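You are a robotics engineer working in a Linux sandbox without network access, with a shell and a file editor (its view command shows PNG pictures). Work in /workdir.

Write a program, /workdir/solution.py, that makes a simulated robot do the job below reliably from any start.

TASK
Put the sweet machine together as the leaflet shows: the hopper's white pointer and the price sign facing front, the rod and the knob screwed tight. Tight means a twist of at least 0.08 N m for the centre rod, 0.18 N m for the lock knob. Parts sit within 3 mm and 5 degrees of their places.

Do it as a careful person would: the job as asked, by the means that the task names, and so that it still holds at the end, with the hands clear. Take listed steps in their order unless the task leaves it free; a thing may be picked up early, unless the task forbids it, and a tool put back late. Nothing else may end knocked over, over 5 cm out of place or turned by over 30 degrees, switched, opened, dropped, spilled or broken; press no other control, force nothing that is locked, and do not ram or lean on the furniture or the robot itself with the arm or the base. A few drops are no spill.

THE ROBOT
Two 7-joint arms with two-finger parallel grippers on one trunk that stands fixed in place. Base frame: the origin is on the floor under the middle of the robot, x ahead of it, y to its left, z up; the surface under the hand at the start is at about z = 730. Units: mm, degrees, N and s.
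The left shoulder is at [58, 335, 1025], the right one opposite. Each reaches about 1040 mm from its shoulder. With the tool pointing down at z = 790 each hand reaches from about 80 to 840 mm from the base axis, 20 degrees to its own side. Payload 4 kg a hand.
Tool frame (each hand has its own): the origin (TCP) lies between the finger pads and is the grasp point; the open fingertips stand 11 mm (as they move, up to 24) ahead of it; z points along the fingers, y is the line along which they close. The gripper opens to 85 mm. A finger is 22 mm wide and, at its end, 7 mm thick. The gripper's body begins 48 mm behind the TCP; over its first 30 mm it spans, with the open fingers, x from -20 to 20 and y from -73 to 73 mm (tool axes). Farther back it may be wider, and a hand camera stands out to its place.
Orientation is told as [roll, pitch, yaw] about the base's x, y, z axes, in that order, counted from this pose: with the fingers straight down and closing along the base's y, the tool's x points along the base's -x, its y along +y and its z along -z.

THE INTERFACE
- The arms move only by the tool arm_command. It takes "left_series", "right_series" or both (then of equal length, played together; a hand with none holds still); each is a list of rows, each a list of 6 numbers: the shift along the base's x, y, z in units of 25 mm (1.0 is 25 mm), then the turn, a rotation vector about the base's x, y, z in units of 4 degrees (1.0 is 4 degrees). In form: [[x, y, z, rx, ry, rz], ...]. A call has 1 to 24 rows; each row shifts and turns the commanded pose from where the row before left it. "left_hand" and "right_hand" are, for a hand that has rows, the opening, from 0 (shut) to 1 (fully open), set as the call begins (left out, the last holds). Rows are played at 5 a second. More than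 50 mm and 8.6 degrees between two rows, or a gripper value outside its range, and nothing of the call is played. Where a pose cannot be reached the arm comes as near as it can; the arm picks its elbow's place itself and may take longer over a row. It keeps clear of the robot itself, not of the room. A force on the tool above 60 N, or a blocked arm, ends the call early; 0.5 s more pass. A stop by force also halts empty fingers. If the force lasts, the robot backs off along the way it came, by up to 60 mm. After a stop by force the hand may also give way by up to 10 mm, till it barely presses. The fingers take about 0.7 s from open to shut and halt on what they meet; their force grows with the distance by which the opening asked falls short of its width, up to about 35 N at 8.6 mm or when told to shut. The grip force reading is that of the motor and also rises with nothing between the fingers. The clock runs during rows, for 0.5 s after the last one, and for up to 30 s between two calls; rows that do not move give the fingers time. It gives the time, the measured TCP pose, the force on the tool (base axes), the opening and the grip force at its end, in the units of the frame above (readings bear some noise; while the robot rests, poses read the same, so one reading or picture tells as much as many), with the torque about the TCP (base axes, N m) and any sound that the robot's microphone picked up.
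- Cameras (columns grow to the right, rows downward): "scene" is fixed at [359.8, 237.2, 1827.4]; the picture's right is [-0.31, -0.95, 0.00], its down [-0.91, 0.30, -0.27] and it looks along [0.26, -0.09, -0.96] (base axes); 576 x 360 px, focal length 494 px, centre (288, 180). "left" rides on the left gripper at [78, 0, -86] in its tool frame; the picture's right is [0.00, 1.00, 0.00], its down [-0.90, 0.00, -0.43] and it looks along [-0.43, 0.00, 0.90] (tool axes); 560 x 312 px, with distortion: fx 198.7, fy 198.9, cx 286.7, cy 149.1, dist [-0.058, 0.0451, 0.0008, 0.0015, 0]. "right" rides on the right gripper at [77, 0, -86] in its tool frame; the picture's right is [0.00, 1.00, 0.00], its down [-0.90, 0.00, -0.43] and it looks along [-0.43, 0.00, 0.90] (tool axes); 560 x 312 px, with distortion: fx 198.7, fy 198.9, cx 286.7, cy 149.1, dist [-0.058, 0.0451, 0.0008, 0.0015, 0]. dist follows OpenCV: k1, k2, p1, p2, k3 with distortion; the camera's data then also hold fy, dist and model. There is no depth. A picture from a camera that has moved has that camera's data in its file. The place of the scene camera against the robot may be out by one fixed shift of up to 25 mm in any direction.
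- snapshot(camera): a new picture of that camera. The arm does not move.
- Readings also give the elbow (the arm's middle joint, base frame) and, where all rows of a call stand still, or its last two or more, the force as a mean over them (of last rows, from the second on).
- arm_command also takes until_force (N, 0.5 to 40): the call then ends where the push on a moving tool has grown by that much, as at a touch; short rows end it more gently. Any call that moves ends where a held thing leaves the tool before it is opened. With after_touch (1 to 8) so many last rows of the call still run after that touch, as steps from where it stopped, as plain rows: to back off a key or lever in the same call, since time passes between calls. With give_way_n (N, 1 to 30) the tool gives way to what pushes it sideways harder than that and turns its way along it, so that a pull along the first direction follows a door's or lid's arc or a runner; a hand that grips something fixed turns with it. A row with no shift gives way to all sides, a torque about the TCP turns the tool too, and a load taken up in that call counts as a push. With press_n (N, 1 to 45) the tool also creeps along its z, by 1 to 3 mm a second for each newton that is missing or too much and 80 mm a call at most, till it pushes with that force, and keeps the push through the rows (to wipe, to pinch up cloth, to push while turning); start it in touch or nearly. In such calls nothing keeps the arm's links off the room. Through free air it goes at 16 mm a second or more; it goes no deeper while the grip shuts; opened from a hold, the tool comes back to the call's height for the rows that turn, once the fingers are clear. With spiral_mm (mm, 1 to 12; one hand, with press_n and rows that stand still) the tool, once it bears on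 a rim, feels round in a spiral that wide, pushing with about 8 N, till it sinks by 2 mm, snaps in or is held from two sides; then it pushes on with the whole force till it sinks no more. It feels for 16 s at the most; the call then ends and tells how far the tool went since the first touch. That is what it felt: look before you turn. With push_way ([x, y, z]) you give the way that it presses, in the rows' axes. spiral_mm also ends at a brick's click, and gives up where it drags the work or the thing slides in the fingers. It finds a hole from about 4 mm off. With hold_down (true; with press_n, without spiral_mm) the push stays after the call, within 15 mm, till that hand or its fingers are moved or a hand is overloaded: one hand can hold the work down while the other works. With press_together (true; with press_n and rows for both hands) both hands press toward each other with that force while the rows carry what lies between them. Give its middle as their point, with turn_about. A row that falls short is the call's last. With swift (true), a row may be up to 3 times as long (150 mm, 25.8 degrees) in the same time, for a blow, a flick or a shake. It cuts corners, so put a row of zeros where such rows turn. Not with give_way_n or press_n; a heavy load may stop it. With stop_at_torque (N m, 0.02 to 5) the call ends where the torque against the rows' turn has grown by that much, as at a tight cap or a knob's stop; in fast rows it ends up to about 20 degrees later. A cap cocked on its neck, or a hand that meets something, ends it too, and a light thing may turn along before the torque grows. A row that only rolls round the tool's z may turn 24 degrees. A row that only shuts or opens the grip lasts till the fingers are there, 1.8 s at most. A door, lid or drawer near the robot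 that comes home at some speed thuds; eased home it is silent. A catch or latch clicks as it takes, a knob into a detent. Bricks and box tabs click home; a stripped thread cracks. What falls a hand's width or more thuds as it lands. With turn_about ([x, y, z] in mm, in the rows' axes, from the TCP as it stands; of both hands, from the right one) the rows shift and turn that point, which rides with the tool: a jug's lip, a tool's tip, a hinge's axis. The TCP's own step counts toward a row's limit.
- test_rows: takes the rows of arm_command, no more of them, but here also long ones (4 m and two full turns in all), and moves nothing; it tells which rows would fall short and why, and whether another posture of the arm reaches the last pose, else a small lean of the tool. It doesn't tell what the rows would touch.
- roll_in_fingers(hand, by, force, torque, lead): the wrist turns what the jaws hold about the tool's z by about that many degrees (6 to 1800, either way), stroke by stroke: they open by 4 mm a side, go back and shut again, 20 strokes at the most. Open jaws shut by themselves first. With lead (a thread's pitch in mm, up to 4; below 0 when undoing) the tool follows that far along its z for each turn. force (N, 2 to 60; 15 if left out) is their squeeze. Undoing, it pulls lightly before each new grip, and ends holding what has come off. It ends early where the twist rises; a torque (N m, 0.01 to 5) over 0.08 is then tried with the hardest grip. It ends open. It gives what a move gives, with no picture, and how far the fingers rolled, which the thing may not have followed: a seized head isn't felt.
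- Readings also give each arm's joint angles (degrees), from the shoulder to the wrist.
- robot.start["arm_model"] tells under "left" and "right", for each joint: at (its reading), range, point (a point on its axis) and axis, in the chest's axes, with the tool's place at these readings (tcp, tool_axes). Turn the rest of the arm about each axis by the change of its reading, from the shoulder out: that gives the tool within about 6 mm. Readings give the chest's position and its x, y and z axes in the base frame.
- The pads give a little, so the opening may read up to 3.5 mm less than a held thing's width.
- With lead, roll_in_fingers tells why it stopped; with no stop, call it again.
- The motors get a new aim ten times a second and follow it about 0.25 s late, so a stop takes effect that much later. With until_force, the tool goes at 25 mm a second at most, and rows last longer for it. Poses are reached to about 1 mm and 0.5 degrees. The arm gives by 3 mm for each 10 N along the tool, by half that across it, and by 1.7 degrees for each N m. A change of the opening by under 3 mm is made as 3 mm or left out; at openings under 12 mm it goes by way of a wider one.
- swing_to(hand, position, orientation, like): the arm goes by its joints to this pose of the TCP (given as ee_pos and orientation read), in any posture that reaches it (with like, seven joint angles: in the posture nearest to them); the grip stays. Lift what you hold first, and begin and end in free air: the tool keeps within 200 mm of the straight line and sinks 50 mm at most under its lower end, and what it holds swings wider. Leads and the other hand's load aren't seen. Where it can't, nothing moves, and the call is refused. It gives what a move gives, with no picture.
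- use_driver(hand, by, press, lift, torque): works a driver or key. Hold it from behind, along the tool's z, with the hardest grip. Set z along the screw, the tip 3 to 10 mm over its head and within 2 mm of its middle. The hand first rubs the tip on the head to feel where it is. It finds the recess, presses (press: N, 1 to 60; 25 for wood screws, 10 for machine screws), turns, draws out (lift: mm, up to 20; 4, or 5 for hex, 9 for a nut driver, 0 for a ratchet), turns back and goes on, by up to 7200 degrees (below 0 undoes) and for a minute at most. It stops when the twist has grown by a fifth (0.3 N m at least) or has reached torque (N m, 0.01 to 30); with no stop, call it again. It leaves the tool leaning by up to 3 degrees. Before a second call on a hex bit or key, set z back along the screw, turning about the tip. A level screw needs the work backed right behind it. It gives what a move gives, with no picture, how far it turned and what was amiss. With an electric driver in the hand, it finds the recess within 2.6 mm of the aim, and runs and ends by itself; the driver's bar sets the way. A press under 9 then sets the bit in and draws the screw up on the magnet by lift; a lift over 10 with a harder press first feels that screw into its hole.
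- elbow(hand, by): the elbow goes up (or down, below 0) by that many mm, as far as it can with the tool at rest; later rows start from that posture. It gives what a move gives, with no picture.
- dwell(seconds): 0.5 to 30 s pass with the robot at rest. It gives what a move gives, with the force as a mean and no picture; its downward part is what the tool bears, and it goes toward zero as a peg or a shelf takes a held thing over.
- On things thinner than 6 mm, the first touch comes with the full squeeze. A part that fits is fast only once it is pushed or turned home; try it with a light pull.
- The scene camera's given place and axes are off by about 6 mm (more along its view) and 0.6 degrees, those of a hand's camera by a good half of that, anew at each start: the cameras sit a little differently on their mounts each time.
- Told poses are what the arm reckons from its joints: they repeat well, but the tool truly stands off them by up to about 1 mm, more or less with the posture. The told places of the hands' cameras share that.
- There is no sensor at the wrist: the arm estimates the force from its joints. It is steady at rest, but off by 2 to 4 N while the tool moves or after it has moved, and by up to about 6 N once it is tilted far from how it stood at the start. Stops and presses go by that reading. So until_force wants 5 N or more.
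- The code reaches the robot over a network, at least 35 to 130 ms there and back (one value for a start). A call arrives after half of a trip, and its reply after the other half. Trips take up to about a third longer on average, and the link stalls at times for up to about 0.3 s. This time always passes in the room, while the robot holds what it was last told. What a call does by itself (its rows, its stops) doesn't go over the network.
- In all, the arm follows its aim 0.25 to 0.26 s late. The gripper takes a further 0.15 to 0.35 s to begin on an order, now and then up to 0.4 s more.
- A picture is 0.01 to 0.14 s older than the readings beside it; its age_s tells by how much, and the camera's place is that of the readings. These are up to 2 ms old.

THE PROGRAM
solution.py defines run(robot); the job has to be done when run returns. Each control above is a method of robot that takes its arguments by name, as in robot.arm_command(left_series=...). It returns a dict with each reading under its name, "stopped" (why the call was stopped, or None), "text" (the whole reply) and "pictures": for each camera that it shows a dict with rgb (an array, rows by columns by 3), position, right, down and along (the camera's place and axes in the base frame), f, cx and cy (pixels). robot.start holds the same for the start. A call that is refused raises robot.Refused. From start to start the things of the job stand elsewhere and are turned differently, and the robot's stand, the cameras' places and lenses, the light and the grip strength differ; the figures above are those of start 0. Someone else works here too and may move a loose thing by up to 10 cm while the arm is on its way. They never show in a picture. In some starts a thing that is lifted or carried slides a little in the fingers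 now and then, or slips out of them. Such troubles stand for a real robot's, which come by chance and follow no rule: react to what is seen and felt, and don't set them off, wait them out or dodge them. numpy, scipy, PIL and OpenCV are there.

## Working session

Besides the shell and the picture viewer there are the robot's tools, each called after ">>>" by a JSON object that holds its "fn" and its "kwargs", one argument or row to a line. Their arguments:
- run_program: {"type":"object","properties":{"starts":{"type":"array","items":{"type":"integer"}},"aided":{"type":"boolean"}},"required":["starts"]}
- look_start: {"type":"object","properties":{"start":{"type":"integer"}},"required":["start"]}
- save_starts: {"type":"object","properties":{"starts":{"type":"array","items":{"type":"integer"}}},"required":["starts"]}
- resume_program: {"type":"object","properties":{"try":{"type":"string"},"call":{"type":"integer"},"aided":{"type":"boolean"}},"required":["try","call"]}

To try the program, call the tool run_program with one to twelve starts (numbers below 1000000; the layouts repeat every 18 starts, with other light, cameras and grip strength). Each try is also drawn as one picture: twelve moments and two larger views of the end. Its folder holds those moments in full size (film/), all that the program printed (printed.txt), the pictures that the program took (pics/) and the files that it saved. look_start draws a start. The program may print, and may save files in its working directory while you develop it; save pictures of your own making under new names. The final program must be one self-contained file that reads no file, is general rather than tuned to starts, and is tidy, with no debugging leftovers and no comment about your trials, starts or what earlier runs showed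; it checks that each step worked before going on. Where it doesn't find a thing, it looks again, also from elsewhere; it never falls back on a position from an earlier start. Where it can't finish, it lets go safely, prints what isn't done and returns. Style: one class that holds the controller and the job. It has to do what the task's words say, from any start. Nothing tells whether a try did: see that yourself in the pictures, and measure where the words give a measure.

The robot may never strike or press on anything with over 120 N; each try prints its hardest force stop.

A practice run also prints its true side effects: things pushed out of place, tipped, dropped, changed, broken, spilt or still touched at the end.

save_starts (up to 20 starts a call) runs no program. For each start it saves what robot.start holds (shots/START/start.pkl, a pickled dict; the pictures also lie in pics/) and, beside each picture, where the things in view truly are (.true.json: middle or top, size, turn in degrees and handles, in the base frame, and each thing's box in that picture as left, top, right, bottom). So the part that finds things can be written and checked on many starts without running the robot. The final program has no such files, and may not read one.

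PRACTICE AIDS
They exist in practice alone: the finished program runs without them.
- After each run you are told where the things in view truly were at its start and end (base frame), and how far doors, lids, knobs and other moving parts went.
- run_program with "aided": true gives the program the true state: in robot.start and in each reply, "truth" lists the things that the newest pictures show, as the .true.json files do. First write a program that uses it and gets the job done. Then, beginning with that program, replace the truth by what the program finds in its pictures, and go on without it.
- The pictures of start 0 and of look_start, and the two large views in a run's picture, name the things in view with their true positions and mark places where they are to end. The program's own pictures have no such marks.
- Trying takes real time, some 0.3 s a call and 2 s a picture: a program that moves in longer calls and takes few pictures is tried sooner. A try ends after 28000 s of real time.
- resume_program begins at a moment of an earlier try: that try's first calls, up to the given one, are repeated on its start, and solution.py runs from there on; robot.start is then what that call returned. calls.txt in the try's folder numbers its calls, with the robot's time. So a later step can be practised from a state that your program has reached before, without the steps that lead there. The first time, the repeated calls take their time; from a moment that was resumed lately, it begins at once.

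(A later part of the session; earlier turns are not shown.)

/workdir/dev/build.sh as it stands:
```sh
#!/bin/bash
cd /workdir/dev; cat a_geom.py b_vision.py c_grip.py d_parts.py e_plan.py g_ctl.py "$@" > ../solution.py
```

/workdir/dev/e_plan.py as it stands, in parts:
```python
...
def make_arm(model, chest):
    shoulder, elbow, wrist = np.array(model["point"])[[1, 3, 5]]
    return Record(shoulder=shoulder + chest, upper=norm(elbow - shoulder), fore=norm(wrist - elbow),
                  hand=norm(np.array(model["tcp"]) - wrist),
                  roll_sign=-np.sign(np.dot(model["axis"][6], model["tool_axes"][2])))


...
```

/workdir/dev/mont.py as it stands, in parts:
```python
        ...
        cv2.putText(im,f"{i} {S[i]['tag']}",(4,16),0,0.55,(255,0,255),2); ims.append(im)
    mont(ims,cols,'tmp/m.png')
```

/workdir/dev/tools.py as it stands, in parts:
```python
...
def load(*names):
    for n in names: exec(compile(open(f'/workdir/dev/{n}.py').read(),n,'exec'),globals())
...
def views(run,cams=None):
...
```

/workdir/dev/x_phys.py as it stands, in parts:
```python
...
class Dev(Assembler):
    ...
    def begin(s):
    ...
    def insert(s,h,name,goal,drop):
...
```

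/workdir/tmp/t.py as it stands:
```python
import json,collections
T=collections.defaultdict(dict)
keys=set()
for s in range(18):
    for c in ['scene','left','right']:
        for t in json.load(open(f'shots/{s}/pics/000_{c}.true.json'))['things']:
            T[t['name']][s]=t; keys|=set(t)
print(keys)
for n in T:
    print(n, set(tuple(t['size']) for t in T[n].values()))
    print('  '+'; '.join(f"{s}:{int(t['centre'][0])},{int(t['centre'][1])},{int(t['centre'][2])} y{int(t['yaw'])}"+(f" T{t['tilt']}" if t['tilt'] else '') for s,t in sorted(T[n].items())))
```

```bash
cd /workdir; python3 tmp/t.py | grep -A1 -E "^(coin plate|chute|sweet|parts block|leaflet|centre rod)" | cut -c1-900; python3 - <<'EOF'
import pickle,numpy as np,sys
sys.path.insert(0,'dev'); import tools; tools.load('c_grip','d_parts','e_plan'); from tools import *
st=pickle.load(open('shots/9/start.pkl','rb'))
print(make_arm(st['arm_model']['left'],st['chest position']))
print(st['arm_model']['left']['range'])
EOF
```

```text
sweet machine base {(172.0, 162.0, 150.0)}
  0:665,99,805 y-173; 1:564,-105,805 y-91; 2:572,54,805 y-178; 3:703,-71,805 y-94; 4:603,-96,805 y-94; 5:692,57,805 y-91; 6:603,-158,805 y-94; 7:573,-149,805 y-96; 8:565,-161,805 y-176; 9:654,31,805 y-86; 10:666,25,805 y-95; 11:522,-187,805 y-180; 12:471,-114,805 y-98; 13:605,-92,805 y149; 14:577,-129,805 y180; 15:616,-21,805 y-105; 16:629,-80,805 y-6; 17:491,-75,805 y-94
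--
chute plate {(65.0, 26.0, 38.0)}
  0:505,-3,739 y178 T38; 1:343,-233,739 y5 T38; 2:535,-425,739 y68 T38; 3:532,-231,739 y168 T38; 4:460,-442,743 y66 T90; 5:510,-92,739 y-36 T38; 6:432,-380,739 y32 T38; 7:388,-579,739 y45 T38; 8:355,-388,739 y-55 T38; 9:699,-110,739 y-95 T38; 10:599,-180,739 y101 T38; 11:319,-539,739 y-158 T38; 12:695,-330,739 y153 T38; 13:648,-337,739 y-117 T38; 14:394,-517,739 y105 T38; 15:402,-414,739 y-144 T38; 16:769,-525,739 y32 T38; 17:391,-443,739 y-86 T38
coin plate {(65.0, 17.0, 42.0)}
  0:541,-70,739 y-162 T126; 1:403,-507,739 y78 T126; 2:375,-355,738 y-175 T90; 3:549,-449,739 y141 T126; 4:444,-145,739 y-96 T126; 5:700,-403,739 y59 T126; 6:764,-376,739 y77 T126; 7:488,-582,739 y-55 T126; 8:438,-578,739 y-37 T126; 9:811,-456,739 y3 T126; 10:500,-152,739 y19 T126; 11:556,-382,739 y-145 T126; 12:374,-541,739 y52 T126; 13:382,-152,739 y-88 T126; 14:665,-449,739 y-8 T126; 15:385,-200,739 y-116 T126; 16:533,-207,739 y130 T126; 17:498,-461,739 y-6 T126
--
centre rod {(16.0, 14.0, 105.0)}
  0:660,-321,789 y-112; 1:589,-464,789 y-107; 2:507,-304,789 y-97; 3:731,-359,789 y-92; 4:636,-396,789 y-56; 5:604,-302,789 y-90; 6:612,-457,789 y-89; 7:552,-465,789 y-96; 8:540,-465,789 y-90; 9:702,-310,789 y-108; 10:602,-297,789 y-83; 11:490,-465,789 y-90; 12:440,-415,789 y-90; 13:590,-415,789 y-90; 14:582,-412,789 y-89; 15:590,-315,789 y-90; 16:629,-468,789 y-97; 17:521,-343,789 y-94
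--
parts block {(80.0, 190.0, 27.0)}
  0:593,-293,743 y-112; 1:519,-442,743 y-107; 2:434,-295,743 y-97; 3:658,-356,743 y-92; 4:575,-437,743 y-56; 5:531,-302,743 y-90; 6:539,-458,743 y-89; 7:480,-457,743 y-96; 8:467,-465,743 y-90; 9:633,-287,743 y-108; 10:529,-306,743 y-83; 11:417,-465,743 y-90; 12:367,-415,743 y-90; 13:517,-415,743 y-90; 14:509,-413,743 y-89; 15:517,-315,743 y-90; 16:557,-460,743 y-97; 17:448,-338,743 y-94
namespace(shoulder=array([  62.7,  334.7, 1024.9]), upper=np.float64(420.77804125215465), fore=np.float64(314.4546231175494), hand=np.float64(309.50027463638867), roll_sign=np.float64(-1.0))
[[-175.0, 175.0], [-126.0, 126.0], [-175.0, 175.0], [2.0, 145.0], [-175.0, 175.0], [-117.0, 117.0], [-175.0, 175.0]]
```

```bash
cd /workdir; cat > dev/x_run.py <<'EOF'

def run(robot):
    np.set_printoptions(suppress=True)
    d=Dev(robot); d.begin()
EOF
dev/build.sh x_phys.py x_run.py; python3 - <<'EOF'
import json,numpy as np
P=[]
for s in range(18):
    T={}
    for c in ['scene','left','right']:
        for t in json.load(open(f'shots/{s}/pics/000_{c}.true.json'))['things']: T[t['name']]=t
    Q=np.array([t['centre'][:2] for n,t in T.items() if n not in('leaflet','red tape gun')])
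    print(s,len(T),Q.min(0),Q.max(0),[n for n in T if n in ('leaflet','red tape gun')])
EOF
```

```text
0 16 [ 462. -325.] [874. 474.] []
1 16 [ 343. -507.] [654. 296.] []
2 16 [ 331. -425.] [614. 401.] []
3 16 [ 512. -449.] [945. 427.] []
4 16 [ 421. -487.] [789. 364.] []
5 16 [ 494. -403.] [838. 488.] []
6 16 [ 414. -576.] [764. 346.] []
7 16 [ 364. -582.] [683. 372.] []
8 16 [ 355. -578.] [652. 313.] []
9 16 [ 462. -456.] [841. 469.] []
10 16 [ 477. -439.] [830. 537.] []
11 16 [ 299. -542.] [708. 272.] []
12 16 [ 279. -541.] [695. 411.] []
13 16 [ 382. -511.] [767. 390.] []
14 16 [ 394. -517.] [828. 300.] []
15 16 [ 385. -414.] [811. 440.] []
16 16 [ 433. -525.] [866. 342.] []
17 16 [ 309. -461.] [669. 430.] []
```

>>> {"fn": "run_program", "kwargs": {
  "starts": [0,3,5,9,13,16],
  "aided": true
}}

```text
start 0: the program ran to its end; ended at 78 s after 52 calls; force stops 0; side effects: none; picture: runs/015_start0/film.png
truly, at the start (base frame, mm): sweet machine base middle [665.0, 99.0, 805.0], turned -173.0 degrees; coin box middle [800.0, -325.0, 770.0], turned 51.0 degrees; catch dish middle [462.0, -103.0, 737.0], turned 47.0 degrees; chute plate middle [505.0, -3.0, 739.0], turned 178.0 degrees; coin plate middle [541.0, -70.0, 739.0], turned -162.0 degrees; price sign middle [611.0, -301.0, 768.0], turned -112.0 degrees; hopper middle [788.0, 460.0, 750.0], turned 103.0 degrees; dosing wheel middle [874.0, -175.0, 741.0], turned -170.0 degrees; stirrer middle [486.0, 104.0, 738.0], turned 128.0 degrees; large ring middle [589.0, 474.0, 738.0], turned -148.0 degrees; globe middle [710.0, 311.0, 777.0], turned 10.0 degrees; small ring middle [549.0, 319.0, 737.0], turned -121.0 degrees; domed lid middle [659.0, -102.0, 743.0], turned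 -94.0 degrees; centre rod middle [660.0, -321.0, 789.0], turned -112.0 degrees; lock knob middle [571.0, -26.0, 740.0], turned -78.0 degrees; parts block middle [593.0, -293.0, 743.0], turned -112.0 degrees
truly, at the end (base frame, mm): sweet machine base middle [665.0, 99.0, 805.0], turned -173.0 degrees; coin box middle [800.0, -325.0, 770.0], turned 51.0 degrees; catch dish middle [462.0, -103.0, 737.0], turned 47.0 degrees; chute plate middle [505.0, -3.0, 739.0], turned 178.0 degrees; coin plate middle [541.0, -70.0, 739.0], turned -162.0 degrees; price sign middle [611.0, -301.0, 768.0], turned -112.0 degrees; hopper middle [788.0, 460.0, 750.0], turned 103.0 degrees; dosing wheel middle [874.0, -175.0, 741.0], turned -170.0 degrees; stirrer middle [486.0, 104.0, 738.0], turned 128.0 degrees; large ring middle [589.0, 474.0, 738.0], turned -148.0 degrees; globe middle [710.0, 311.0, 777.0], turned 10.0 degrees; small ring middle [549.0, 319.0, 737.0], turned -121.0 degrees; domed lid middle [659.0, -102.0, 743.0], turned -94.0 degrees; centre rod middle [660.0, -321.0, 789.0], turned -112.0 degrees; lock knob middle [571.0, -26.0, 740.0], turned -78.0 degrees; leaflet middle [925.0, 103.0, 863.0], turned -83.0 degrees
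575.5, 1053.8] F[-1.1, -2.4, -0.4] M[0.41, -0.12, 0.04] o=85.1 q=[-35, 52, -12, 25, -7, 110, 115]  
   #6 t=13.3 arm_command n=7 {} -> [480.0, 466.9, 1054.4] F[0.0, -2.1, -0.7] M[0.46, 0.22, 0.04] o=85.1 q=[-38, 25, -15, 76, -9, 86, 115]  
   #9 t=16.7 arm_command n=7 {} -> [650.3, 305.5, 1054.1] F[-0.5, -1.2, -1.3] M[0.06, 0.09, 0.06] o=85.1 q=[-13, 42, -16, 46, -6, 92, 90]  
   #12 t=19.9 arm_command n=7 {} -> [479.6, 147.2, 1054.5] F[1.0, -1.2, -1.4] M[0.2, 0.23, 0.0] o=85.1 q=[-3, 18, -21, 86, -10, 71, 76]  
   #15 t=23.9 arm_command n=11 {} -> [649.1, 84.1, 928.0] F[-0.2, -0.9, 0.8] M[0.1, -0.01, 0.06] o=85.1 q=[18, 47, -19, 58, 24, 71, 111]  
   #18 t=28.4 arm_command n=13 {} -> [664.0, 121.3, 929.7] F[-0.7, -1.7, -1.2] M[0.27, -0.1, 0.07] o=85.1 q=[11, 45, -8, 60, -1, 67, 43]  
   #21 t=32.8 arm_command n=13 {} -> [653.4, 87.6, 928.9] F[-0.5, 0.1, -0.2] M[0.0, 0.1, -0.02] o=85.1 q=[34, 46, 19, 59, -6, 69, -49]  
   #24 t=37.2 arm_command n=13 {} -> [661.0, 126.2, 928.3] F[1.3, -2.1, 0.3] M[0.37, 0.27, -0.05] o=85.1 q=[30, 46, 32, 63, -32, 71, -118]  
   #27 t=42.1 arm_command n=15 {'left_hand': 1.0} -> [419.5, 520.1, 1060.2] F[0.1, -0.4, -0.7] M[0.1, 0.06, -0.12] o=85.1 q=[-9, 13, 24, 88, -5, 78, 7]  
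   #28 t=46.1 arm_command n=17 {} -> [603.1, -578.0, 1053.6] F[-0.6, 0.2, 0.6] M[-0.17, -0.13, -0.04] o=85.1 q=[-33, 53, -3, 24, -13, 111, 116]  
   #31 t=49.4 arm_command n=7 {} -> [479.1, -465.9, 1054.0] F[0.2, -0.1, 1.5] M[-0.15, 0.1, 0.01] o=85.1 q=[-33, 24, -6, 77, -13, 87, 118]  
   #34 t=52.7 arm_command n=7 {} -> [650.4, -306.7, 1054.6] F[-1.6, 0.8, 0.9] M[-0.22, -0.23, -0.08] o=85.1 q=[-9, 42, -6, 46, -13, 93, 93]  
   #37 t=56.0 arm_command n=7 {} -> [479.4, -146.4, 1054.6] F[0.4, 0.4, 0.5] M[-0.12, 0.03, -0.01] o=85.1 q=[2, 17, -12, 87, -14, 71, 79]  
   #40 t=60.5 arm_command n=13 {} -> [586.4, -43.8, 981.7] F[-0.1, 0.1, 2.9] M[-0.25, -0.08, -0.05] o=85.1 q=[23, 37, 8, 68, -25, 70, -16]  
   #41 t=63.7 arm_command n=12 {} -> [676.8, 43.2, 920.1] F[-0.4, -0.4, 1.4] M[-0.14, -0.06, 0.01] o=85.1 q=[29, 59, 22, 38, -38, 79, -103]  
   #44 t=68.1 arm_command n=13 {} -> [623.9, 99.4, 923.0] F[0.1, 0.5, 0.0] M[-0.27, -0.09, 0.08] o=85.1 q=[52, 51, 23, 55, -6, 60, -37]  
   #47 t=72.6 arm_command n=13 {} -> [675.3, 47.2, 922.1] F[-1.1, -1.3, 0.0] M[0.08, -0.11, -0.03] o=85.1 q=[20, 59, -12, 36, -7, 75, 65]  
   #50 t=77.0 arm_command n=13 {} -> [617.8, 100.8, 920.8] F[-1.6, 0.2, 0.8] M[-0.12, -0.27, -0.08] o=85.1 q=[38, 50, -11, 55, 26, 62, 125]

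start 3: the program ran to its end; ended at 79 s after 52 calls; force stops 0; side effects: none; picture: runs/015_start3/film.png
truly, at the start (base frame, mm): sweet machine base middle [703.0, -71.0, 805.0], turned -94.0 degrees; coin box middle [652.0, -246.0, 770.0], turned 20.0 degrees; catch dish middle [512.0, 37.0, 737.0], turned -11.0 degrees; chute plate middle [532.0, -231.0, 739.0], turned 168.0 degrees; coin plate middle [549.0, -449.0, 739.0], turned 141.0 degrees; price sign middle [678.0, -357.0, 768.0], turned -92.0 degrees; hopper middle [712.0, 421.0, 750.0], turned 105.0 degrees; dosing wheel middle [945.0, -298.0, 741.0], turned 12.0 degrees; stirrer middle [636.0, 81.0, 738.0], turned 1.0 degrees; large ring middle [566.0, 427.0, 738.0], turned -8.0 degrees; globe middle [758.0, 167.0, 777.0], turned -89.0 degrees; small ring middle [571.0, 261.0, 737.0], turned 145.0 degrees; domed lid middle [755.0, -239.0, 743.0], turned -91.0 degrees; centre rod middle [731.0, -359.0, 789.0], turned -92.0 degrees; lock knob middle [562.0, -148.0, 740.0], turned 12.0 degrees; parts block middle [658.0, -356.0, 743.0], turned -92.0 degrees
truly, at the end (base frame, mm): sweet machine base middle [703.0, -71.0, 805.0], turned -94.0 degrees; coin box middle [652.0, -246.0, 770.0], turned 20.0 degrees; catch dish middle [512.0, 37.0, 737.0], turned -11.0 degrees; chute plate middle [532.0, -231.0, 739.0], turned 168.0 degrees; coin plate middle [549.0, -449.0, 739.0], turned 141.0 degrees; price sign middle [678.0, -357.0, 768.0], turned -92.0 degrees; hopper middle [712.0, 421.0, 750.0], turned 105.0 degrees; dosing wheel middle [945.0, -298.0, 741.0], turned 12.0 degrees; stirrer middle [636.0, 81.0, 738.0], turned 1.0 degrees; large ring middle [566.0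, 427.0, 738.0], turned -8.0 degrees; globe middle [758.0, 167.0, 777.0], turned -89.0 degrees; small ring middle [571.0, 261.0, 737.0], turned 145.0 degrees; domed lid middle [755.0, -239.0, 743.0], turned -91.0 degrees; centre rod middle [731.0, -359.0, 789.0], turned -92.0 degrees; lock knob middle [562.0, -148.0, 740.0], turned 12.0 degrees; parts block middle [658.0, -356.0, 743.0], turned -92.0 degrees
 575.1, 1054.0] F[0.4, 0.5, 2.1] M[-0.13, -0.19, 0.0] o=85.1 q=[-37, 53, -26, 26, 4, 109, 111]  
   #6 t=13.2 arm_command n=7 {} -> [480.2, 466.4, 1054.0] F[0.3, -1.4, 1.4] M[0.33, -0.15, -0.12] o=85.1 q=[-48, 27, -31, 76, -3, 85, 109]  
   #9 t=16.6 arm_command n=7 {} -> [649.9, 306.1, 1054.9] F[0.2, 0.9, 0.0] M[-0.18, -0.19, 0.05] o=85.1 q=[-17, 44, -28, 45, 1, 92, 86]  
   #12 t=19.8 arm_command n=7 {} -> [479.5, 147.0, 1053.8] F[0.7, 0.6, 0.8] M[-0.14, -0.08, -0.12] o=85.1 q=[-12, 20, -34, 86, -5, 70, 71]  
   #15 t=24.1 arm_command n=11 {} -> [653.8, -89.2, 921.0] F[0.5, 2.0, -1.2] M[-0.55, -0.23, -0.55] o=85.1 q=[38, 64, -23, 26, 40, 87, 101]  
   #18 t=28.5 arm_command n=13 {} -> [678.6, -14.7, 922.1] F[0.7, -0.3, 0.4] M[-0.14, -0.08, 0.03] o=85.1 q=[13, 51, -26, 56, 11, 57, 27]  
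   #21 t=33.3 arm_command n=15 {} -> [636.0, -99.6, 910.7] F[-1.5, 2.0, 0.2] M[-0.47, -0.42, -0.33] o=85.1 q=[53, 60, 15, 40, 16, 73, -80]  
   #24 t=38.1 arm_command n=15 {} -> [675.1, -9.6, 920.7] F[0.0, -0.6, 0.3] M[-0.04, -0.28, -0.05] o=85.1 q=[28, 48, 11, 59, -24, 58, -131]  
   #27 t=43.4 arm_command n=17 {'left_hand': 1.0} -> [421.0, 520.5, 1060.5] F[0.1, -0.2, 1.1] M[-0.06, -0.02, -0.25] o=85.1 q=[-24, 13, 5, 88, -1, 78, 2]  
   #28 t=47.4 arm_command n=17 {} -> [599.2, -575.9, 1052.4] F[0.0, 1.3, 2.7] M[-0.36, -0.06, 0.04] o=85.1 q=[-36, 52, -18, 26, -2, 109, 113]  
   #31 t=50.7 arm_command n=7 {} -> [480.0, -466.7, 1054.0] F[1.0, 2.5, 0.9] M[-0.36, 0.06, 0.1] o=85.1 q=[-42, 25, -22, 76, -7, 86, 112]  
   #34 t=53.9 arm_command n=7 {} -> [650.3, -306.3, 1054.7] F[1.0, 1.0, 3.1] M[-0.35, -0.01, 0.07] o=85.1 q=[-14, 43, -21, 45, -3, 92, 89]  
   #37 t=57.1 arm_command n=7 {} -> [479.3, -146.4, 1055.0] F[0.7, 1.3, 1.0] M[-0.11, -0.04, 0.06] o=85.1 q=[-7, 19, -27, 86, -8, 70, 74]  
   #40 t=61.5 arm_command n=13 {} -> [601.6, -131.2, 982.5] F[-0.8, 2.1, -0.8] M[-0.32, -0.16, -0.04] o=85.1 q=[8, 36, -3, 69, -17, 70, -13]  
   #41 t=64.5 arm_command n=12 {} -> [705.2, -118.1, 920.4] F[0.9, 1.6, 0.7] M[-0.39, 0.07, 0.1] o=85.1 q=[13, 55, 12, 45, -31, 79, -90]  
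   #44 t=68.9 arm_command n=13 {} -> [680.5, -60.2, 929.4] F[1.5, 1.9, -1.4] M[-0.26, 0.08, -0.03] o=85.1 q=[28, 49, 6, 52, -1, 69, -23]  
   #47 t=73.3 arm_command n=13 {} -> [704.2, -112.0, 921.9] F[1.0, 1.9, 0.2] M[-0.34, 0.01, 0.01] o=85.1 q=[1, 56, -23, 44, 0, 75, 75]  
   #50 t=77.8 arm_command n=13 {} -> [646.2, -60.2, 920.7] F[1.9, -0.1, 0.7] M[0.1, 0.24, -0.02] o=85.1 q=[14, 42, -27, 75, 37, 52, 127]

start 5: the program ran to its end; ended at 81 s after 53 calls; force stops 0; side effects: none; picture: runs/015_start5/film.png
truly, at the start (base frame, mm): sweet machine base middle [692.0, 57.0, 805.0], turned -91.0 degrees; coin box middle [591.0, -378.0, 770.0], turned -179.0 degrees; catch dish middle [510.0, -207.0, 737.0], turned -117.0 degrees; chute plate middle [510.0, -92.0, 739.0], turned -36.0 degrees; coin plate middle [700.0, -403.0, 739.0], turned 59.0 degrees; price sign middle [551.0, -302.0, 768.0], turned -90.0 degrees; hopper middle [735.0, 463.0, 750.0], turned 27.0 degrees; dosing wheel middle [838.0, -300.0, 741.0], turned 93.0 degrees; stirrer middle [494.0, 134.0, 738.0], turned 10.0 degrees; large ring middle [557.0, 488.0, 738.0], turned -80.0 degrees; globe middle [708.0, 267.0, 777.0], turned -78.0 degrees; small ring middle [550.0, 320.0, 737.0], turned 2.0 degrees; domed lid middle [701.0, -140.0, 743.0], turned 95.0 degrees; centre rod middle [604.0, -302.0, 789.0], turned -90.0 degrees; lock knob middle [573.0, -3.0, 740.0], turned 141.0 degrees; parts block middle [531.0, -302.0, 743.0], turned -90.0 degrees
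truly, at the end (base frame, mm): sweet machine base middle [692.0, 57.0, 805.0], turned -91.0 degrees; coin box middle [591.0, -378.0, 770.0], turned -179.0 degrees; catch dish middle [510.0, -207.0, 737.0], turned -117.0 degrees; chute plate middle [510.0, -92.0, 739.0], turned -36.0 degrees; coin plate middle [700.0, -403.0, 739.0], turned 59.0 degrees; price sign middle [551.0, -302.0, 768.0], turned -90.0 degrees; hopper middle [735.0, 463.0, 750.0], turned 27.0 degrees; dosing wheel middle [838.0, -300.0, 741.0], turned 93.0 degrees; stirrer middle [494.0, 134.0, 738.0], turned 10.0 degrees; large ring middle [557.0, 488.0, 738.0], turned -80.0 degrees; globe middle [708.0, 267.0, 777.0], turned -78.0 degrees; small ring middle [550.0, 320.0, 737.0], turned 2.0 degrees; domed lid middle [701.0, -140.0, 743.0], turned 95.0 degrees; centre rod middle [604.0, -302.0, 789.0], turned -90.0 degrees; lock knob middle [573.0, -3.0, 740.0], turned 141.0 degrees; leaflet middle [934.0, 2.0, 863.0], turned -79.0 degrees
17 {} -> [604.2, 578.2, 1055.2] F[-1.7, -2.5, 2.3] M[0.45, -0.2, 0.16] o=85.1 q=[-32, 53, -3, 22, -13, 113, 116]  
   #7 t=17.9 arm_command n=7 {} -> [479.9, 465.7, 1055.2] F[-1.4, -1.4, 0.6] M[0.33, -0.04, 0.12] o=85.1 q=[-31, 23, -3, 77, -14, 87, 119]  
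   #10 t=21.2 arm_command n=7 {} -> [649.6, 305.9, 1053.9] F[1.0, -0.1, 0.4] M[0.05, 0.18, 0.06] o=85.1 q=[-9, 41, -6, 46, -13, 93, 94]  
   #13 t=24.3 arm_command n=7 {} -> [480.2, 146.5, 1053.8] F[-0.3, -1.5, 1.3] M[0.38, 0.12, 0.02] o=85.1 q=[4, 17, -9, 86, -15, 71, 81]  
   #16 t=28.1 arm_command n=11 {} -> [665.1, 51.4, 927.9] F[-2.3, -0.7, 1.0] M[0.13, -0.36, 0.12] o=85.1 q=[24, 51, -11, 48, 18, 76, 114]  
   #19 t=32.4 arm_command n=13 {} -> [681.6, 89.2, 929.0] F[0.3, -2.0, 1.2] M[0.29, 0.02, 0.03] o=85.1 q=[18, 49, 0, 52, -7, 70, 44]  
   #22 t=36.7 arm_command n=13 {} -> [670.7, 55.0, 929.4] F[-0.2, -0.5, 0.0] M[0.11, -0.01, 0.19] o=85.1 q=[37, 52, 25, 49, -12, 75, -49]  
   #25 t=41.0 arm_command n=13 {} -> [676.2, 95.2, 928.3] F[-1.6, -0.3, 0.4] M[0.09, -0.21, 0.12] o=85.1 q=[32, 50, 36, 56, -36, 75, -120]  
   #28 t=45.7 arm_command n=15 {'left_hand': 1.0} -> [419.5, 520.1, 1060.0] F[-1.0, -2.1, 0.9] M[0.43, -0.2, 0.02] o=85.1 q=[-6, 14, 28, 89, -7, 78, 8]  
   #29 t=49.8 arm_command n=17 {} -> [601.6, -575.1, 1052.7] F[0.4, -0.3, 1.0] M[-0.09, 0.01, -0.02] o=85.1 q=[-34, 52, -12, 25, -6, 110, 114]  
   #32 t=52.9 arm_command n=7 {} -> [480.3, -467.6, 1053.8] F[0.8, 0.4, 0.6] M[-0.11, 0.1, 0.01] o=85.1 q=[-39, 25, -15, 76, -9, 86, 115]  
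   #35 t=56.2 arm_command n=7 {} -> [649.9, -305.2, 1055.3] F[1.1, -0.1, 1.0] M[-0.12, 0.14, -0.06] o=85.1 q=[-13, 43, -16, 45, -6, 93, 90]  
   #38 t=59.2 arm_command n=7 {} -> [479.5, -146.9, 1053.7] F[-0.3, 0.6, 1.0] M[-0.24, 0.06, -0.13] o=85.1 q=[-2, 18, -20, 86, -11, 71, 77]  
   #41 t=63.5 arm_command n=13 {} -> [595.7, -62.1, 980.9] F[-0.4, -0.3, 0.9] M[-0.14, 0.0, -0.15] o=85.1 q=[17, 38, 1, 67, -20, 70, -18]  
   #42 t=66.5 arm_command n=12 {} -> [693.3, 9.0, 918.7] F[1.0, 0.3, 1.4] M[-0.18, 0.2, -0.02] o=85.1 q=[24, 59, 16, 35, -33, 81, -102]  
   #45 t=70.8 arm_command n=13 {} -> [640.8, 68.3, 923.2] F[1.6, -1.9, 1.2] M[0.28, 0.13, 0.01] o=85.1 q=[47, 49, 17, 57, -1, 58, -36]  
   #48 t=75.1 arm_command n=13 {} -> [692.7, 14.7, 922.9] F[0.1, 1.5, 0.6] M[-0.26, 0.05, -0.18] o=85.1 q=[15, 60, -18, 35, -2, 76, 66]  
   #51 t=79.4 arm_command n=13 {} -> [634.4, 67.9, 920.9] F[0.7, 0.4, 0.7] M[0.0, 0.1, -0.09] o=85.1 q=[32, 50, -19, 58, 32, 61, 124]

start 9: the program ran to its end; ended at 83 s after 53 calls; force stops 0; side effects: none; picture: runs/015_start9/film.png
truly, at the start (base frame, mm): sweet machine base middle [654.0, 31.0, 805.0], turned -86.0 degrees; coin box middle [616.0, -405.0, 770.0], turned 133.0 degrees; catch dish middle [463.0, -278.0, 737.0], turned -122.0 degrees; chute plate middle [699.0, -110.0, 739.0], turned -95.0 degrees; coin plate middle [811.0, -456.0, 739.0], turned 3.0 degrees; price sign middle [652.0, -294.0, 768.0], turned -108.0 degrees; hopper middle [675.0, 469.0, 750.0], turned -157.0 degrees; dosing wheel middle [841.0, -170.0, 741.0], turned 93.0 degrees; stirrer middle [508.0, -147.0, 738.0], turned -86.0 degrees; large ring middle [509.0, 443.0, 738.0], turned -157.0 degrees; globe middle [676.0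, 272.0, 777.0], turned -80.0 degrees; small ring middle [516.0, 219.0, 737.0], turned 125.0 degrees; domed lid middle [614.0, -144.0, 743.0], turned 8.0 degrees; centre rod middle [702.0, -310.0, 789.0], turned -108.0 degrees; lock knob middle [462.0, 3.0, 740.0], turned -122.0 degrees; parts block middle [633.0, -287.0, 743.0], turned -108.0 degrees
truly, at the end (base frame, mm): sweet machine base middle [654.0, 31.0, 805.0], turned -86.0 degrees; coin box middle [616.0, -405.0, 770.0], turned 133.0 degrees; catch dish middle [463.0, -278.0, 737.0], turned -122.0 degrees; chute plate middle [699.0, -110.0, 739.0], turned -95.0 degrees; coin plate middle [811.0, -456.0, 739.0], turned 3.0 degrees; price sign middle [652.0, -294.0, 768.0], turned -108.0 degrees; hopper middle [675.0, 469.0, 750.0], turned -157.0 degrees; dosing wheel middle [841.0, -170.0, 741.0], turned 93.0 degrees; stirrer middle [508.0, -147.0, 738.0], turned -86.0 degrees; large ring middle [509.0, 443.0, 738.0], turned -157.0 degrees; globe middle [676.0, 272.0, 777.0], turned -80.0 degrees; small ring middle [516.0, 219.0, 737.0], turned 125.0 degrees; domed lid middle [614.0, -144.0, 743.0], turned 8.0 degrees; centre rod middle [702.0, -310.0, 789.0], turned -108.0 degrees; lock knob middle [462.0, 3.0, 740.0], turned -122.0 degrees; leaflet middle [887.0, 144.0, 863.0], turned -89.0 degrees
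7.4, 1054.4] F[-2.5, -1.2, -0.1] M[0.1, -0.35, 0.13] o=85.2 q=[-35, 53, -14, 23, -5, 111, 114]  
   #7 t=18.3 arm_command n=7 {} -> [479.8, 466.9, 1054.4] F[-1.1, -2.8, 0.9] M[0.4, -0.13, 0.16] o=85.2 q=[-40, 25, -18, 76, -8, 86, 114]  
   #10 t=21.6 arm_command n=7 {} -> [649.7, 306.6, 1054.7] F[-0.4, -1.4, -0.9] M[0.11, -0.06, 0.0] o=85.2 q=[-14, 42, -18, 46, -5, 92, 90]  
   #13 t=24.8 arm_command n=7 {} -> [479.2, 146.4, 1054.7] F[-0.2, -1.1, 0.2] M[0.19, 0.05, 0.02] o=85.2 q=[-4, 18, -21, 86, -10, 71, 76]  
   #16 t=28.9 arm_command n=11 {} -> [626.9, 26.1, 928.1] F[-1.3, 0.2, -1.2] M[-0.04, -0.1, -0.01] o=85.2 q=[23, 49, -21, 55, 26, 74, 105]  
   #19 t=33.3 arm_command n=13 {} -> [641.5, 64.0, 928.8] F[-0.5, -2.2, -0.6] M[0.21, -0.12, -0.03] o=85.2 q=[16, 45, -10, 62, 1, 64, 36]  
   #22 t=37.7 arm_command n=13 {} -> [631.8, 28.7, 929.1] F[0.2, -2.4, -0.7] M[0.46, 0.13, 0.0] o=85.2 q=[39, 48, 17, 55, -4, 72, -56]  
   #25 t=42.1 arm_command n=13 {} -> [637.7, 69.0, 927.8] F[-1.9, -0.8, 1.1] M[0.13, -0.36, 0.13] o=85.2 q=[35, 45, 29, 64, -29, 69, -125]  
   #28 t=47.2 arm_command n=15 {'left_hand': 1.0} -> [419.7, 519.7, 1060.4] F[0.0, -0.5, -0.1] M[0.13, -0.06, 0.09] o=85.2 q=[-9, 14, 24, 88, -6, 78, 7]  
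   #29 t=51.3 arm_command n=17 {} -> [600.7, -574.6, 1053.8] F[0.3, 0.6, -0.6] M[-0.05, -0.08, 0.02] o=85.2 q=[-35, 52, -16, 26, -3, 110, 113]  
   #32 t=54.5 arm_command n=7 {} -> [480.1, -467.3, 1054.4] F[1.1, -0.6, -1.5] M[0.02, -0.24, 0.03] o=85.2 q=[-41, 25, -20, 76, -7, 86, 113]  
   #35 t=57.9 arm_command n=7 {} -> [650.0, -306.3, 1053.9] F[0.0, 0.3, -0.9] M[0.1, -0.05, 0.03] o=85.2 q=[-14, 43, -20, 45, -4, 92, 89]  
   #38 t=61.1 arm_command n=7 {} -> [479.9, -146.0, 1054.2] F[-0.6, 0.0, -0.9] M[-0.09, -0.24, -0.14] o=85.2 q=[-6, 19, -25, 86, -9, 70, 74]  
   #41 t=65.5 arm_command n=13 {} -> [573.4, -61.3, 986.1] F[0.5, 0.3, -1.3] M[-0.11, -0.04, -0.04] o=85.2 q=[19, 35, -1, 68, -12, 70, -25]  
   #42 t=68.6 arm_command n=12 {} -> [653.0, 10.2, 929.4] F[1.2, -0.5, -1.1] M[0.03, 0.05, 0.0] o=85.2 q=[31, 55, 17, 40, -23, 81, -108]  
   #45 t=73.0 arm_command n=13 {} -> [629.3, 41.1, 928.5] F[0.2, -0.6, 0.0] M[0.06, 0.05, -0.12] o=85.2 q=[38, 50, 6, 49, 0, 71, -34]  
   #48 t=77.4 arm_command n=13 {} -> [653.2, 17.3, 929.1] F[-0.3, -0.5, -1.4] M[0.29, -0.14, 0.0] o=85.2 q=[21, 56, -17, 39, 5, 80, 59]  
   #51 t=81.8 arm_command n=13 {} -> [622.1, 42.8, 928.2] F[-0.1, 0.4, -0.2] M[-0.17, -0.05, -0.06] o=85.2 q=[26, 52, -26, 50, 28, 74, 131]

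start 13: the program ran to its end; ended at 80 s after 53 calls; force stops 0; side effects: none; picture: runs/015_start13/film.png
truly, at the start (base frame, mm): sweet machine base middle [605.0, -92.0, 805.0], turned 149.0 degrees; coin box middle [520.0, -250.0, 770.0], turned -26.0 degrees; catch dish middle [434.0, 196.0, 737.0], turned -103.0 degrees; chute plate middle [648.0, -337.0, 739.0], turned -117.0 degrees; coin plate middle [382.0, -152.0, 739.0], turned -88.0 degrees; price sign middle [537.0, -415.0, 768.0], turned -90.0 degrees; hopper middle [661.0, 256.0, 750.0], turned 12.0 degrees; dosing wheel middle [532.0, -511.0, 741.0], turned -2.0 degrees; stirrer middle [420.0, -55.0, 738.0], turned 78.0 degrees; large ring middle [501.0, 390.0, 738.0], turned -133.0 degrees; globe middle [640.0, 111.0, 777.0], turned -89.0 degrees; small ring middle [503.0, 88.0, 737.0], turned -82.0 degrees; domed lid middle [767.0, -424.0, 743.0], turned -135.0 degrees; centre rod middle [590.0, -415.0, 789.0], turned -90.0 degrees; lock knob middle [454.0, -131.0, 740.0], turned 76.0 degrees; parts block middle [517.0, -415.0, 743.0], turned -90.0 degrees
truly, at the end (base frame, mm): sweet machine base middle [605.0, -92.0, 805.0], turned 149.0 degrees; coin box middle [520.0, -250.0, 770.0], turned -26.0 degrees; catch dish middle [434.0, 196.0, 737.0], turned -103.0 degrees; chute plate middle [648.0, -337.0, 739.0], turned -117.0 degrees; coin plate middle [382.0, -152.0, 739.0], turned -88.0 degrees; price sign middle [537.0, -415.0, 768.0], turned -90.0 degrees; hopper middle [661.0, 256.0, 750.0], turned 12.0 degrees; dosing wheel middle [532.0, -511.0, 741.0], turned -2.0 degrees; stirrer middle [420.0, -55.0, 738.0], turned 78.0 degrees; large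 ring middle [501.0, 390.0, 738.0], turned -133.0 degrees; globe middle [640.0, 111.0, 777.0], turned -89.0 degrees; small ring middle [503.0, 88.0, 737.0], turned -82.0 degrees; domed lid middle [767.0, -424.0, 743.0], turned -135.0 degrees; centre rod middle [590.0, -415.0, 789.0], turned -90.0 degrees; lock knob middle [454.0, -131.0, 740.0], turned 76.0 degrees; leaflet middle [869.0, -98.0, 863.0], turned -86.0 degrees
   #9 t=16.6 arm_command n=7 {} -> [650.4, 306.7, 1054.0] F[1.4, -1.3, -0.6] M[0.09, 0.23, 0.11] o=85.1 q=[-14, 43, -19, 45, -5, 92, 89]  
   #12 t=19.8 arm_command n=7 {} -> [479.2, 146.6, 1054.6] F[0.4, -0.4, 1.1] M[0.3, 0.01, -0.1] o=85.1 q=[-6, 19, -24, 86, -10, 70, 75]  
   #15 t=24.0 arm_command n=11 {} -> [563.9, -127.3, 920.4] F[-0.1, -0.7, 0.8] M[0.15, 0.16, 0.05] o=85.1 q=[44, 56, -19, 43, 36, 81, 88]  
   #18 t=28.4 arm_command n=13 {} -> [601.4, -76.7, 928.6] F[-0.2, -1.7, 0.0] M[0.17, -0.03, 0.11] o=85.1 q=[29, 50, -14, 51, 8, 69, 20]  
   #21 t=32.9 arm_command n=13 {} -> [568.4, -123.5, 922.5] F[0.6, -0.2, 0.5] M[0.16, 0.28, 0.09] o=85.1 q=[55, 55, 15, 44, 7, 76, -78]  
   #24 t=37.3 arm_command n=13 {} -> [585.4, -48.1, 920.4] F[0.6, -1.9, -0.6] M[0.21, 0.07, 0.08] o=85.1 q=[41, 40, 18, 76, -29, 50, -132]  
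   #27 t=42.5 arm_command n=17 {'left_hand': 1.0} -> [420.4, 520.3, 1061.2] F[1.0, -0.1, -0.6] M[-0.09, 0.29, -0.01] o=85.1 q=[-13, 13, 18, 88, -4, 78, 5]  
   #28 t=46.5 arm_command n=17 {} -> [599.3, -576.9, 1053.6] F[-0.9, -1.0, 0.4] M[0.1, -0.08, -0.14] o=85.1 q=[-39, 54, -33, 25, 10, 110, 109]  
   #31 t=49.7 arm_command n=7 {} -> [479.2, -466.7, 1054.9] F[0.1, 0.6, 0.8] M[-0.11, 0.03, 0.01] o=85.1 q=[-54, 29, -41, 76, 1, 85, 105]  
   #32 t=51.6 elbow n=0 {'hand': 'right', 'by': 200} -> [479.8, -466.8, 1054.3] F[-0.6, 0.5, 0.6] M[-0.02, -0.03, -0.05] o=85.1 q=[-36, 24, -11, 76, -11, 87, 117]  {'right hand out of reach, approached as far as the arm can': 'row 1'}
   #35 t=55.0 arm_command n=7 {} -> [650.1, -306.2, 1053.9] F[-1.3, 0.4, -2.5] M[0.11, -0.13, -0.12] o=85.1 q=[-11, 42, -12, 45, -9, 93, 91]  
   #38 t=58.1 arm_command n=7 {} -> [480.4, -146.6, 1054.6] F[-2.0, -0.1, -1.0] M[0.21, -0.29, -0.18] o=85.1 q=[-1, 18, -17, 86, -12, 71, 77]  
   #41 t=62.6 arm_command n=13 {} -> [551.7, -121.9, 987.7] F[0.0, -0.1, -0.7] M[0.1, 0.09, -0.05] o=85.1 q=[22, 31, 6, 75, -12, 71, -20]  
   #42 t=65.6 arm_command n=12 {} -> [612.5, -100.5, 931.9] F[0.5, -0.5, -0.2] M[0.12, 0.16, -0.08] o=85.1 q=[34, 46, 27, 61, -20, 77, -100]  
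   #45 t=70.0 arm_command n=13 {} -> [617.4, -98.2, 930.4] F[-1.1, 0.4, -0.1] M[0.05, -0.28, 0.0] o=85.1 q=[25, 45, 6, 59, -4, 75, -19]  
   #48 t=74.4 arm_command n=13 {} -> [614.1, -95.2, 930.3] F[-0.7, 2.3, -0.6] M[-0.26, -0.02, 0.06] o=85.1 q=[16, 46, -14, 59, 10, 75, 60]  
   #51 t=78.8 arm_command n=13 {} -> [554.7, -97.3, 919.9] F[0.0, -1.0, -0.2] M[0.26, 0.01, 0.1] o=85.1 q=[11, 31, -28, 96, 38, 43, 120]

start 16: the program ran to its end; ended at 78 s after 53 calls; force stops 0; side effects: none; picture: runs/015_start16/film.png
truly, at the start (base frame, mm): sweet machine base middle [629.0, -80.0, 805.0], turned -6.0 degrees; coin box middle [481.0, -345.0, 770.0], turned 100.0 degrees; catch dish middle [433.0, -250.0, 737.0], turned 14.0 degrees; chute plate middle [769.0, -525.0, 739.0], turned 32.0 degrees; coin plate middle [533.0, -207.0, 739.0], turned 130.0 degrees; price sign middle [576.0, -462.0, 768.0], turned -97.0 degrees; hopper middle [676.0, 342.0, 750.0], turned -56.0 degrees; dosing wheel middle [866.0, -313.0, 741.0], turned -159.0 degrees; stirrer middle [478.0, 15.0, 738.0], turned 14.0 degrees; large ring middle [492.0, 323.0, 738.0], turned -104.0 degrees; globe middle [675.0, 114.0, 777.0], turned -93.0 degrees; small ring middle [487.0, 187.0, 737.0], turned -64.0 degrees; domed lid middle [633.0, -322.0, 743.0], turned 149.0 degrees; centre rod middle [629.0, -468.0, 789.0], turned -97.0 degrees; lock knob middle [484.0, -99.0, 740.0], turned 42.0 degrees; parts block middle [557.0, -460.0, 743.0], turned -97.0 degrees
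truly, at the end (base frame, mm): sweet machine base middle [629.0, -80.0, 805.0], turned -6.0 degrees; coin box middle [481.0, -345.0, 770.0], turned 100.0 degrees; catch dish middle [433.0, -250.0, 737.0], turned 14.0 degrees; chute plate middle [769.0, -525.0, 739.0], turned 32.0 degrees; coin plate middle [533.0, -207.0, 739.0], turned 130.0 degrees; price sign middle [576.0, -462.0, 768.0], turned -97.0 degrees; hopper middle [676.0, 342.0, 750.0], turned -56.0 degrees; dosing wheel middle [866.0, -313.0, 741.0], turned -159.0 degrees; stirrer middle [478.0, 15.0, 738.0], turned 14.0 degrees; large ring middle [492.0, 323.0, 738.0], turned -104.0 degrees; globe middle [675.0, 114.0, 777.0], turned -93.0 degrees; small ring middle [487.0, 187.0, 737.0], turned -64.0 degrees; domed lid middle [633.0, -322.0, 743.0], turned 149.0 degrees; centre rod middle [629.0, -468.0, 789.0], turned -97.0 degrees; lock knob middle [484.0, -99.0, 740.0], turned 42.0 degrees; leaflet middle [883.0, -19.0, 863.0], turned -90.0 degrees
 85, 110]  
   #9 t=16.3 arm_command n=7 {} -> [650.7, 306.4, 1054.3] F[0.3, 1.7, 0.0] M[-0.2, 0.1, -0.12] o=85.2 q=[-16, 44, -27, 45, 0, 92, 86]  
   #12 t=19.3 arm_command n=7 {} -> [479.5, 146.2, 1054.5] F[0.4, 1.5, -0.1] M[-0.35, 0.16, -0.04] o=85.2 q=[-11, 20, -33, 86, -6, 70, 72]  
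   #15 t=23.2 arm_command n=11 {} -> [592.1, -93.6, 928.3] F[0.4, 1.1, -0.1] M[-0.07, 0.14, 0.02] o=85.2 q=[35, 58, -28, 37, 33, 85, 97]  
   #18 t=27.5 arm_command n=13 {} -> [606.7, -56.3, 929.3] F[0.8, 0.2, 0.0] M[-0.02, 0.3, -0.21] o=85.2 q=[25, 49, -18, 54, 11, 68, 19]  
   #21 t=31.8 arm_command n=13 {} -> [572.8, -104.7, 922.6] F[0.4, 1.5, -0.2] M[-0.24, 0.13, 0.01] o=85.2 q=[53, 53, 10, 49, 11, 73, -79]  
   #24 t=36.0 arm_command n=13 {} -> [589.5, -27.5, 920.9] F[0.6, 2.6, -1.2] M[-0.31, 0.14, -0.28] o=85.2 q=[37, 39, 14, 78, -26, 49, -132]  
   #27 t=41.3 arm_command n=17 {'left_hand': 1.0} -> [419.9, 519.6, 1059.6] F[1.2, 0.5, 0.1] M[-0.11, 0.11, -0.11] o=85.2 q=[-17, 13, 13, 88, -3, 78, 4]  
   #28 t=45.2 arm_command n=17 {} -> [600.1, -575.3, 1052.3] F[1.4, 0.6, 1.6] M[-0.13, 0.09, 0.06] o=85.2 q=[-38, 54, -33, 25, 9, 110, 109]  
   #31 t=48.3 arm_command n=7 {} -> [480.5, -466.3, 1054.4] F[0.3, 2.1, -0.3] M[-0.22, -0.13, -0.04] o=85.2 q=[-53, 29, -41, 76, 1, 85, 104]  
   #32 t=50.2 elbow n=0 {'hand': 'right', 'by': 200} -> [480.3, -466.1, 1054.6] F[1.1, 0.5, 1.1] M[-0.19, 0.07, 0.01] o=85.2 q=[-36, 24, -11, 76, -11, 86, 116]  {'right hand out of reach, approached as far as the arm can': 'row 1'}
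   #35 t=53.3 arm_command n=7 {} -> [651.0, -306.4, 1054.5] F[-0.2, 0.9, 0.9] M[-0.22, -0.11, -0.03] o=85.2 q=[-11, 42, -11, 45, -10, 93, 92]  
   #38 t=56.4 arm_command n=7 {} -> [479.2, -146.5, 1053.7] F[1.4, 0.3, -0.5] M[-0.06, 0.04, 0.01] o=85.2 q=[0, 18, -16, 86, -12, 71, 78]  
   #41 t=60.7 arm_command n=13 {} -> [555.0, -111.6, 987.4] F[-0.6, -0.2, 2.4] M[-0.07, -0.13, -0.08] o=85.2 q=[22, 32, 5, 73, -11, 72, -21]  
   #42 t=63.6 arm_command n=12 {} -> [619.3, -81.7, 931.3] F[1.3, -0.6, -0.3] M[0.05, 0.1, 0.12] o=85.2 q=[35, 48, 28, 57, -21, 79, -101]  
   #45 t=67.9 arm_command n=13 {} -> [621.6, -78.4, 932.2] F[0.1, 1.1, -0.7] M[-0.23, 0.0, 0.04] o=85.2 q=[27, 47, 8, 55, -6, 77, -20]  
   #48 t=72.2 arm_command n=13 {} -> [618.1, -74.9, 930.4] F[1.1, 0.2, 0.1] M[-0.05, 0.09, -0.04] o=85.2 q=[19, 47, -12, 56, 9, 77, 60]  
   #51 t=76.5 arm_command n=13 {} -> [560.4, -77.8, 920.9] F[0.8, 1.6, 0.1] M[-0.09, 0.11, 0.0] o=85.2 q=[14, 33, -27, 93, 38, 45, 119]
```

```bash
cd /workdir; cat dev/mont.py; cat > tmp/m.py <<'EOF'
import sys; sys.path.insert(0,'dev'); import tools; tools.load('c_grip','d_parts','e_plan'); from tools import *
V,c=views(sys.argv[1]); pat=sys.argv[2].split(',')
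L=[v for v in V if any(v.tag.startswith(p) for p in pat)]
if len(sys.argv)>3: L=eval('L['+sys.argv[3]+']')
ims=[]
for v in L:
    im=v.rgb[:,:,::-1].astype(np.uint8).copy(); cv2.putText(im,f'{V.index(v) if 0 else [id(x) for x in V].index(id(v))} {v.tag}',(3,12),0,0.45,(0,255,255),1); ims.append(im)
n=3
while len(ims)%n: ims.append(ims[0]*0)
cv2.imwrite('tmp/m.png',np.vstack([np.hstack(ims[i:i+n]) for i in range(0,len(ims),n)]))
EOF
python3 tmp/m.py 015_start3 start,survey,cal 0:15
```

```text
import sys,pickle,cv2,numpy as np
def mont(ims,cols,path,scale=1):
    ims=[cv2.resize(i,None,fx=scale,fy=scale,interpolation=cv2.INTER_CUBIC) if scale!=1 else i for i in ims]
    h=max(i.shape[0] for i in ims); w=max(i.shape[1] for i in ims)
    rows=(len(ims)+cols-1)//cols
    out=np.zeros((rows*h,cols*w,3),np.uint8)
    for k,i in enumerate(ims): out[k//cols*h:k//cols*h+i.shape[0],k%cols*w:k%cols*w+i.shape[1]]=i
    cv2.imwrite(path,out)
if __name__=='__main__':
    S=pickle.load(open(sys.argv[1]+'/shots.pkl','rb'))
    idx=eval(sys.argv[2]) if len(sys.argv)>2 else range(len(S))
    cols=int(sys.argv[3]) if len(sys.argv)>3 else 3
    sc=float(sys.argv[4]) if len(sys.argv)>4 else 1
    flip=len(sys.argv)>5
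    ims=[]
    for i in idx:
        im=S[i]['rgb'][:,:,::-1].copy()
        if flip: im=im[::-1,::-1].copy()
        im=cv2.resize(im,None,fx=sc,fy=sc,interpolation=cv2.INTER_CUBIC)
        cv2.putText(im,f"{i} {S[i]['tag']}",(4,16),0,0.55,(255,0,255),2); ims.append(im)
    mont(ims,cols,'tmp/m.png')
```

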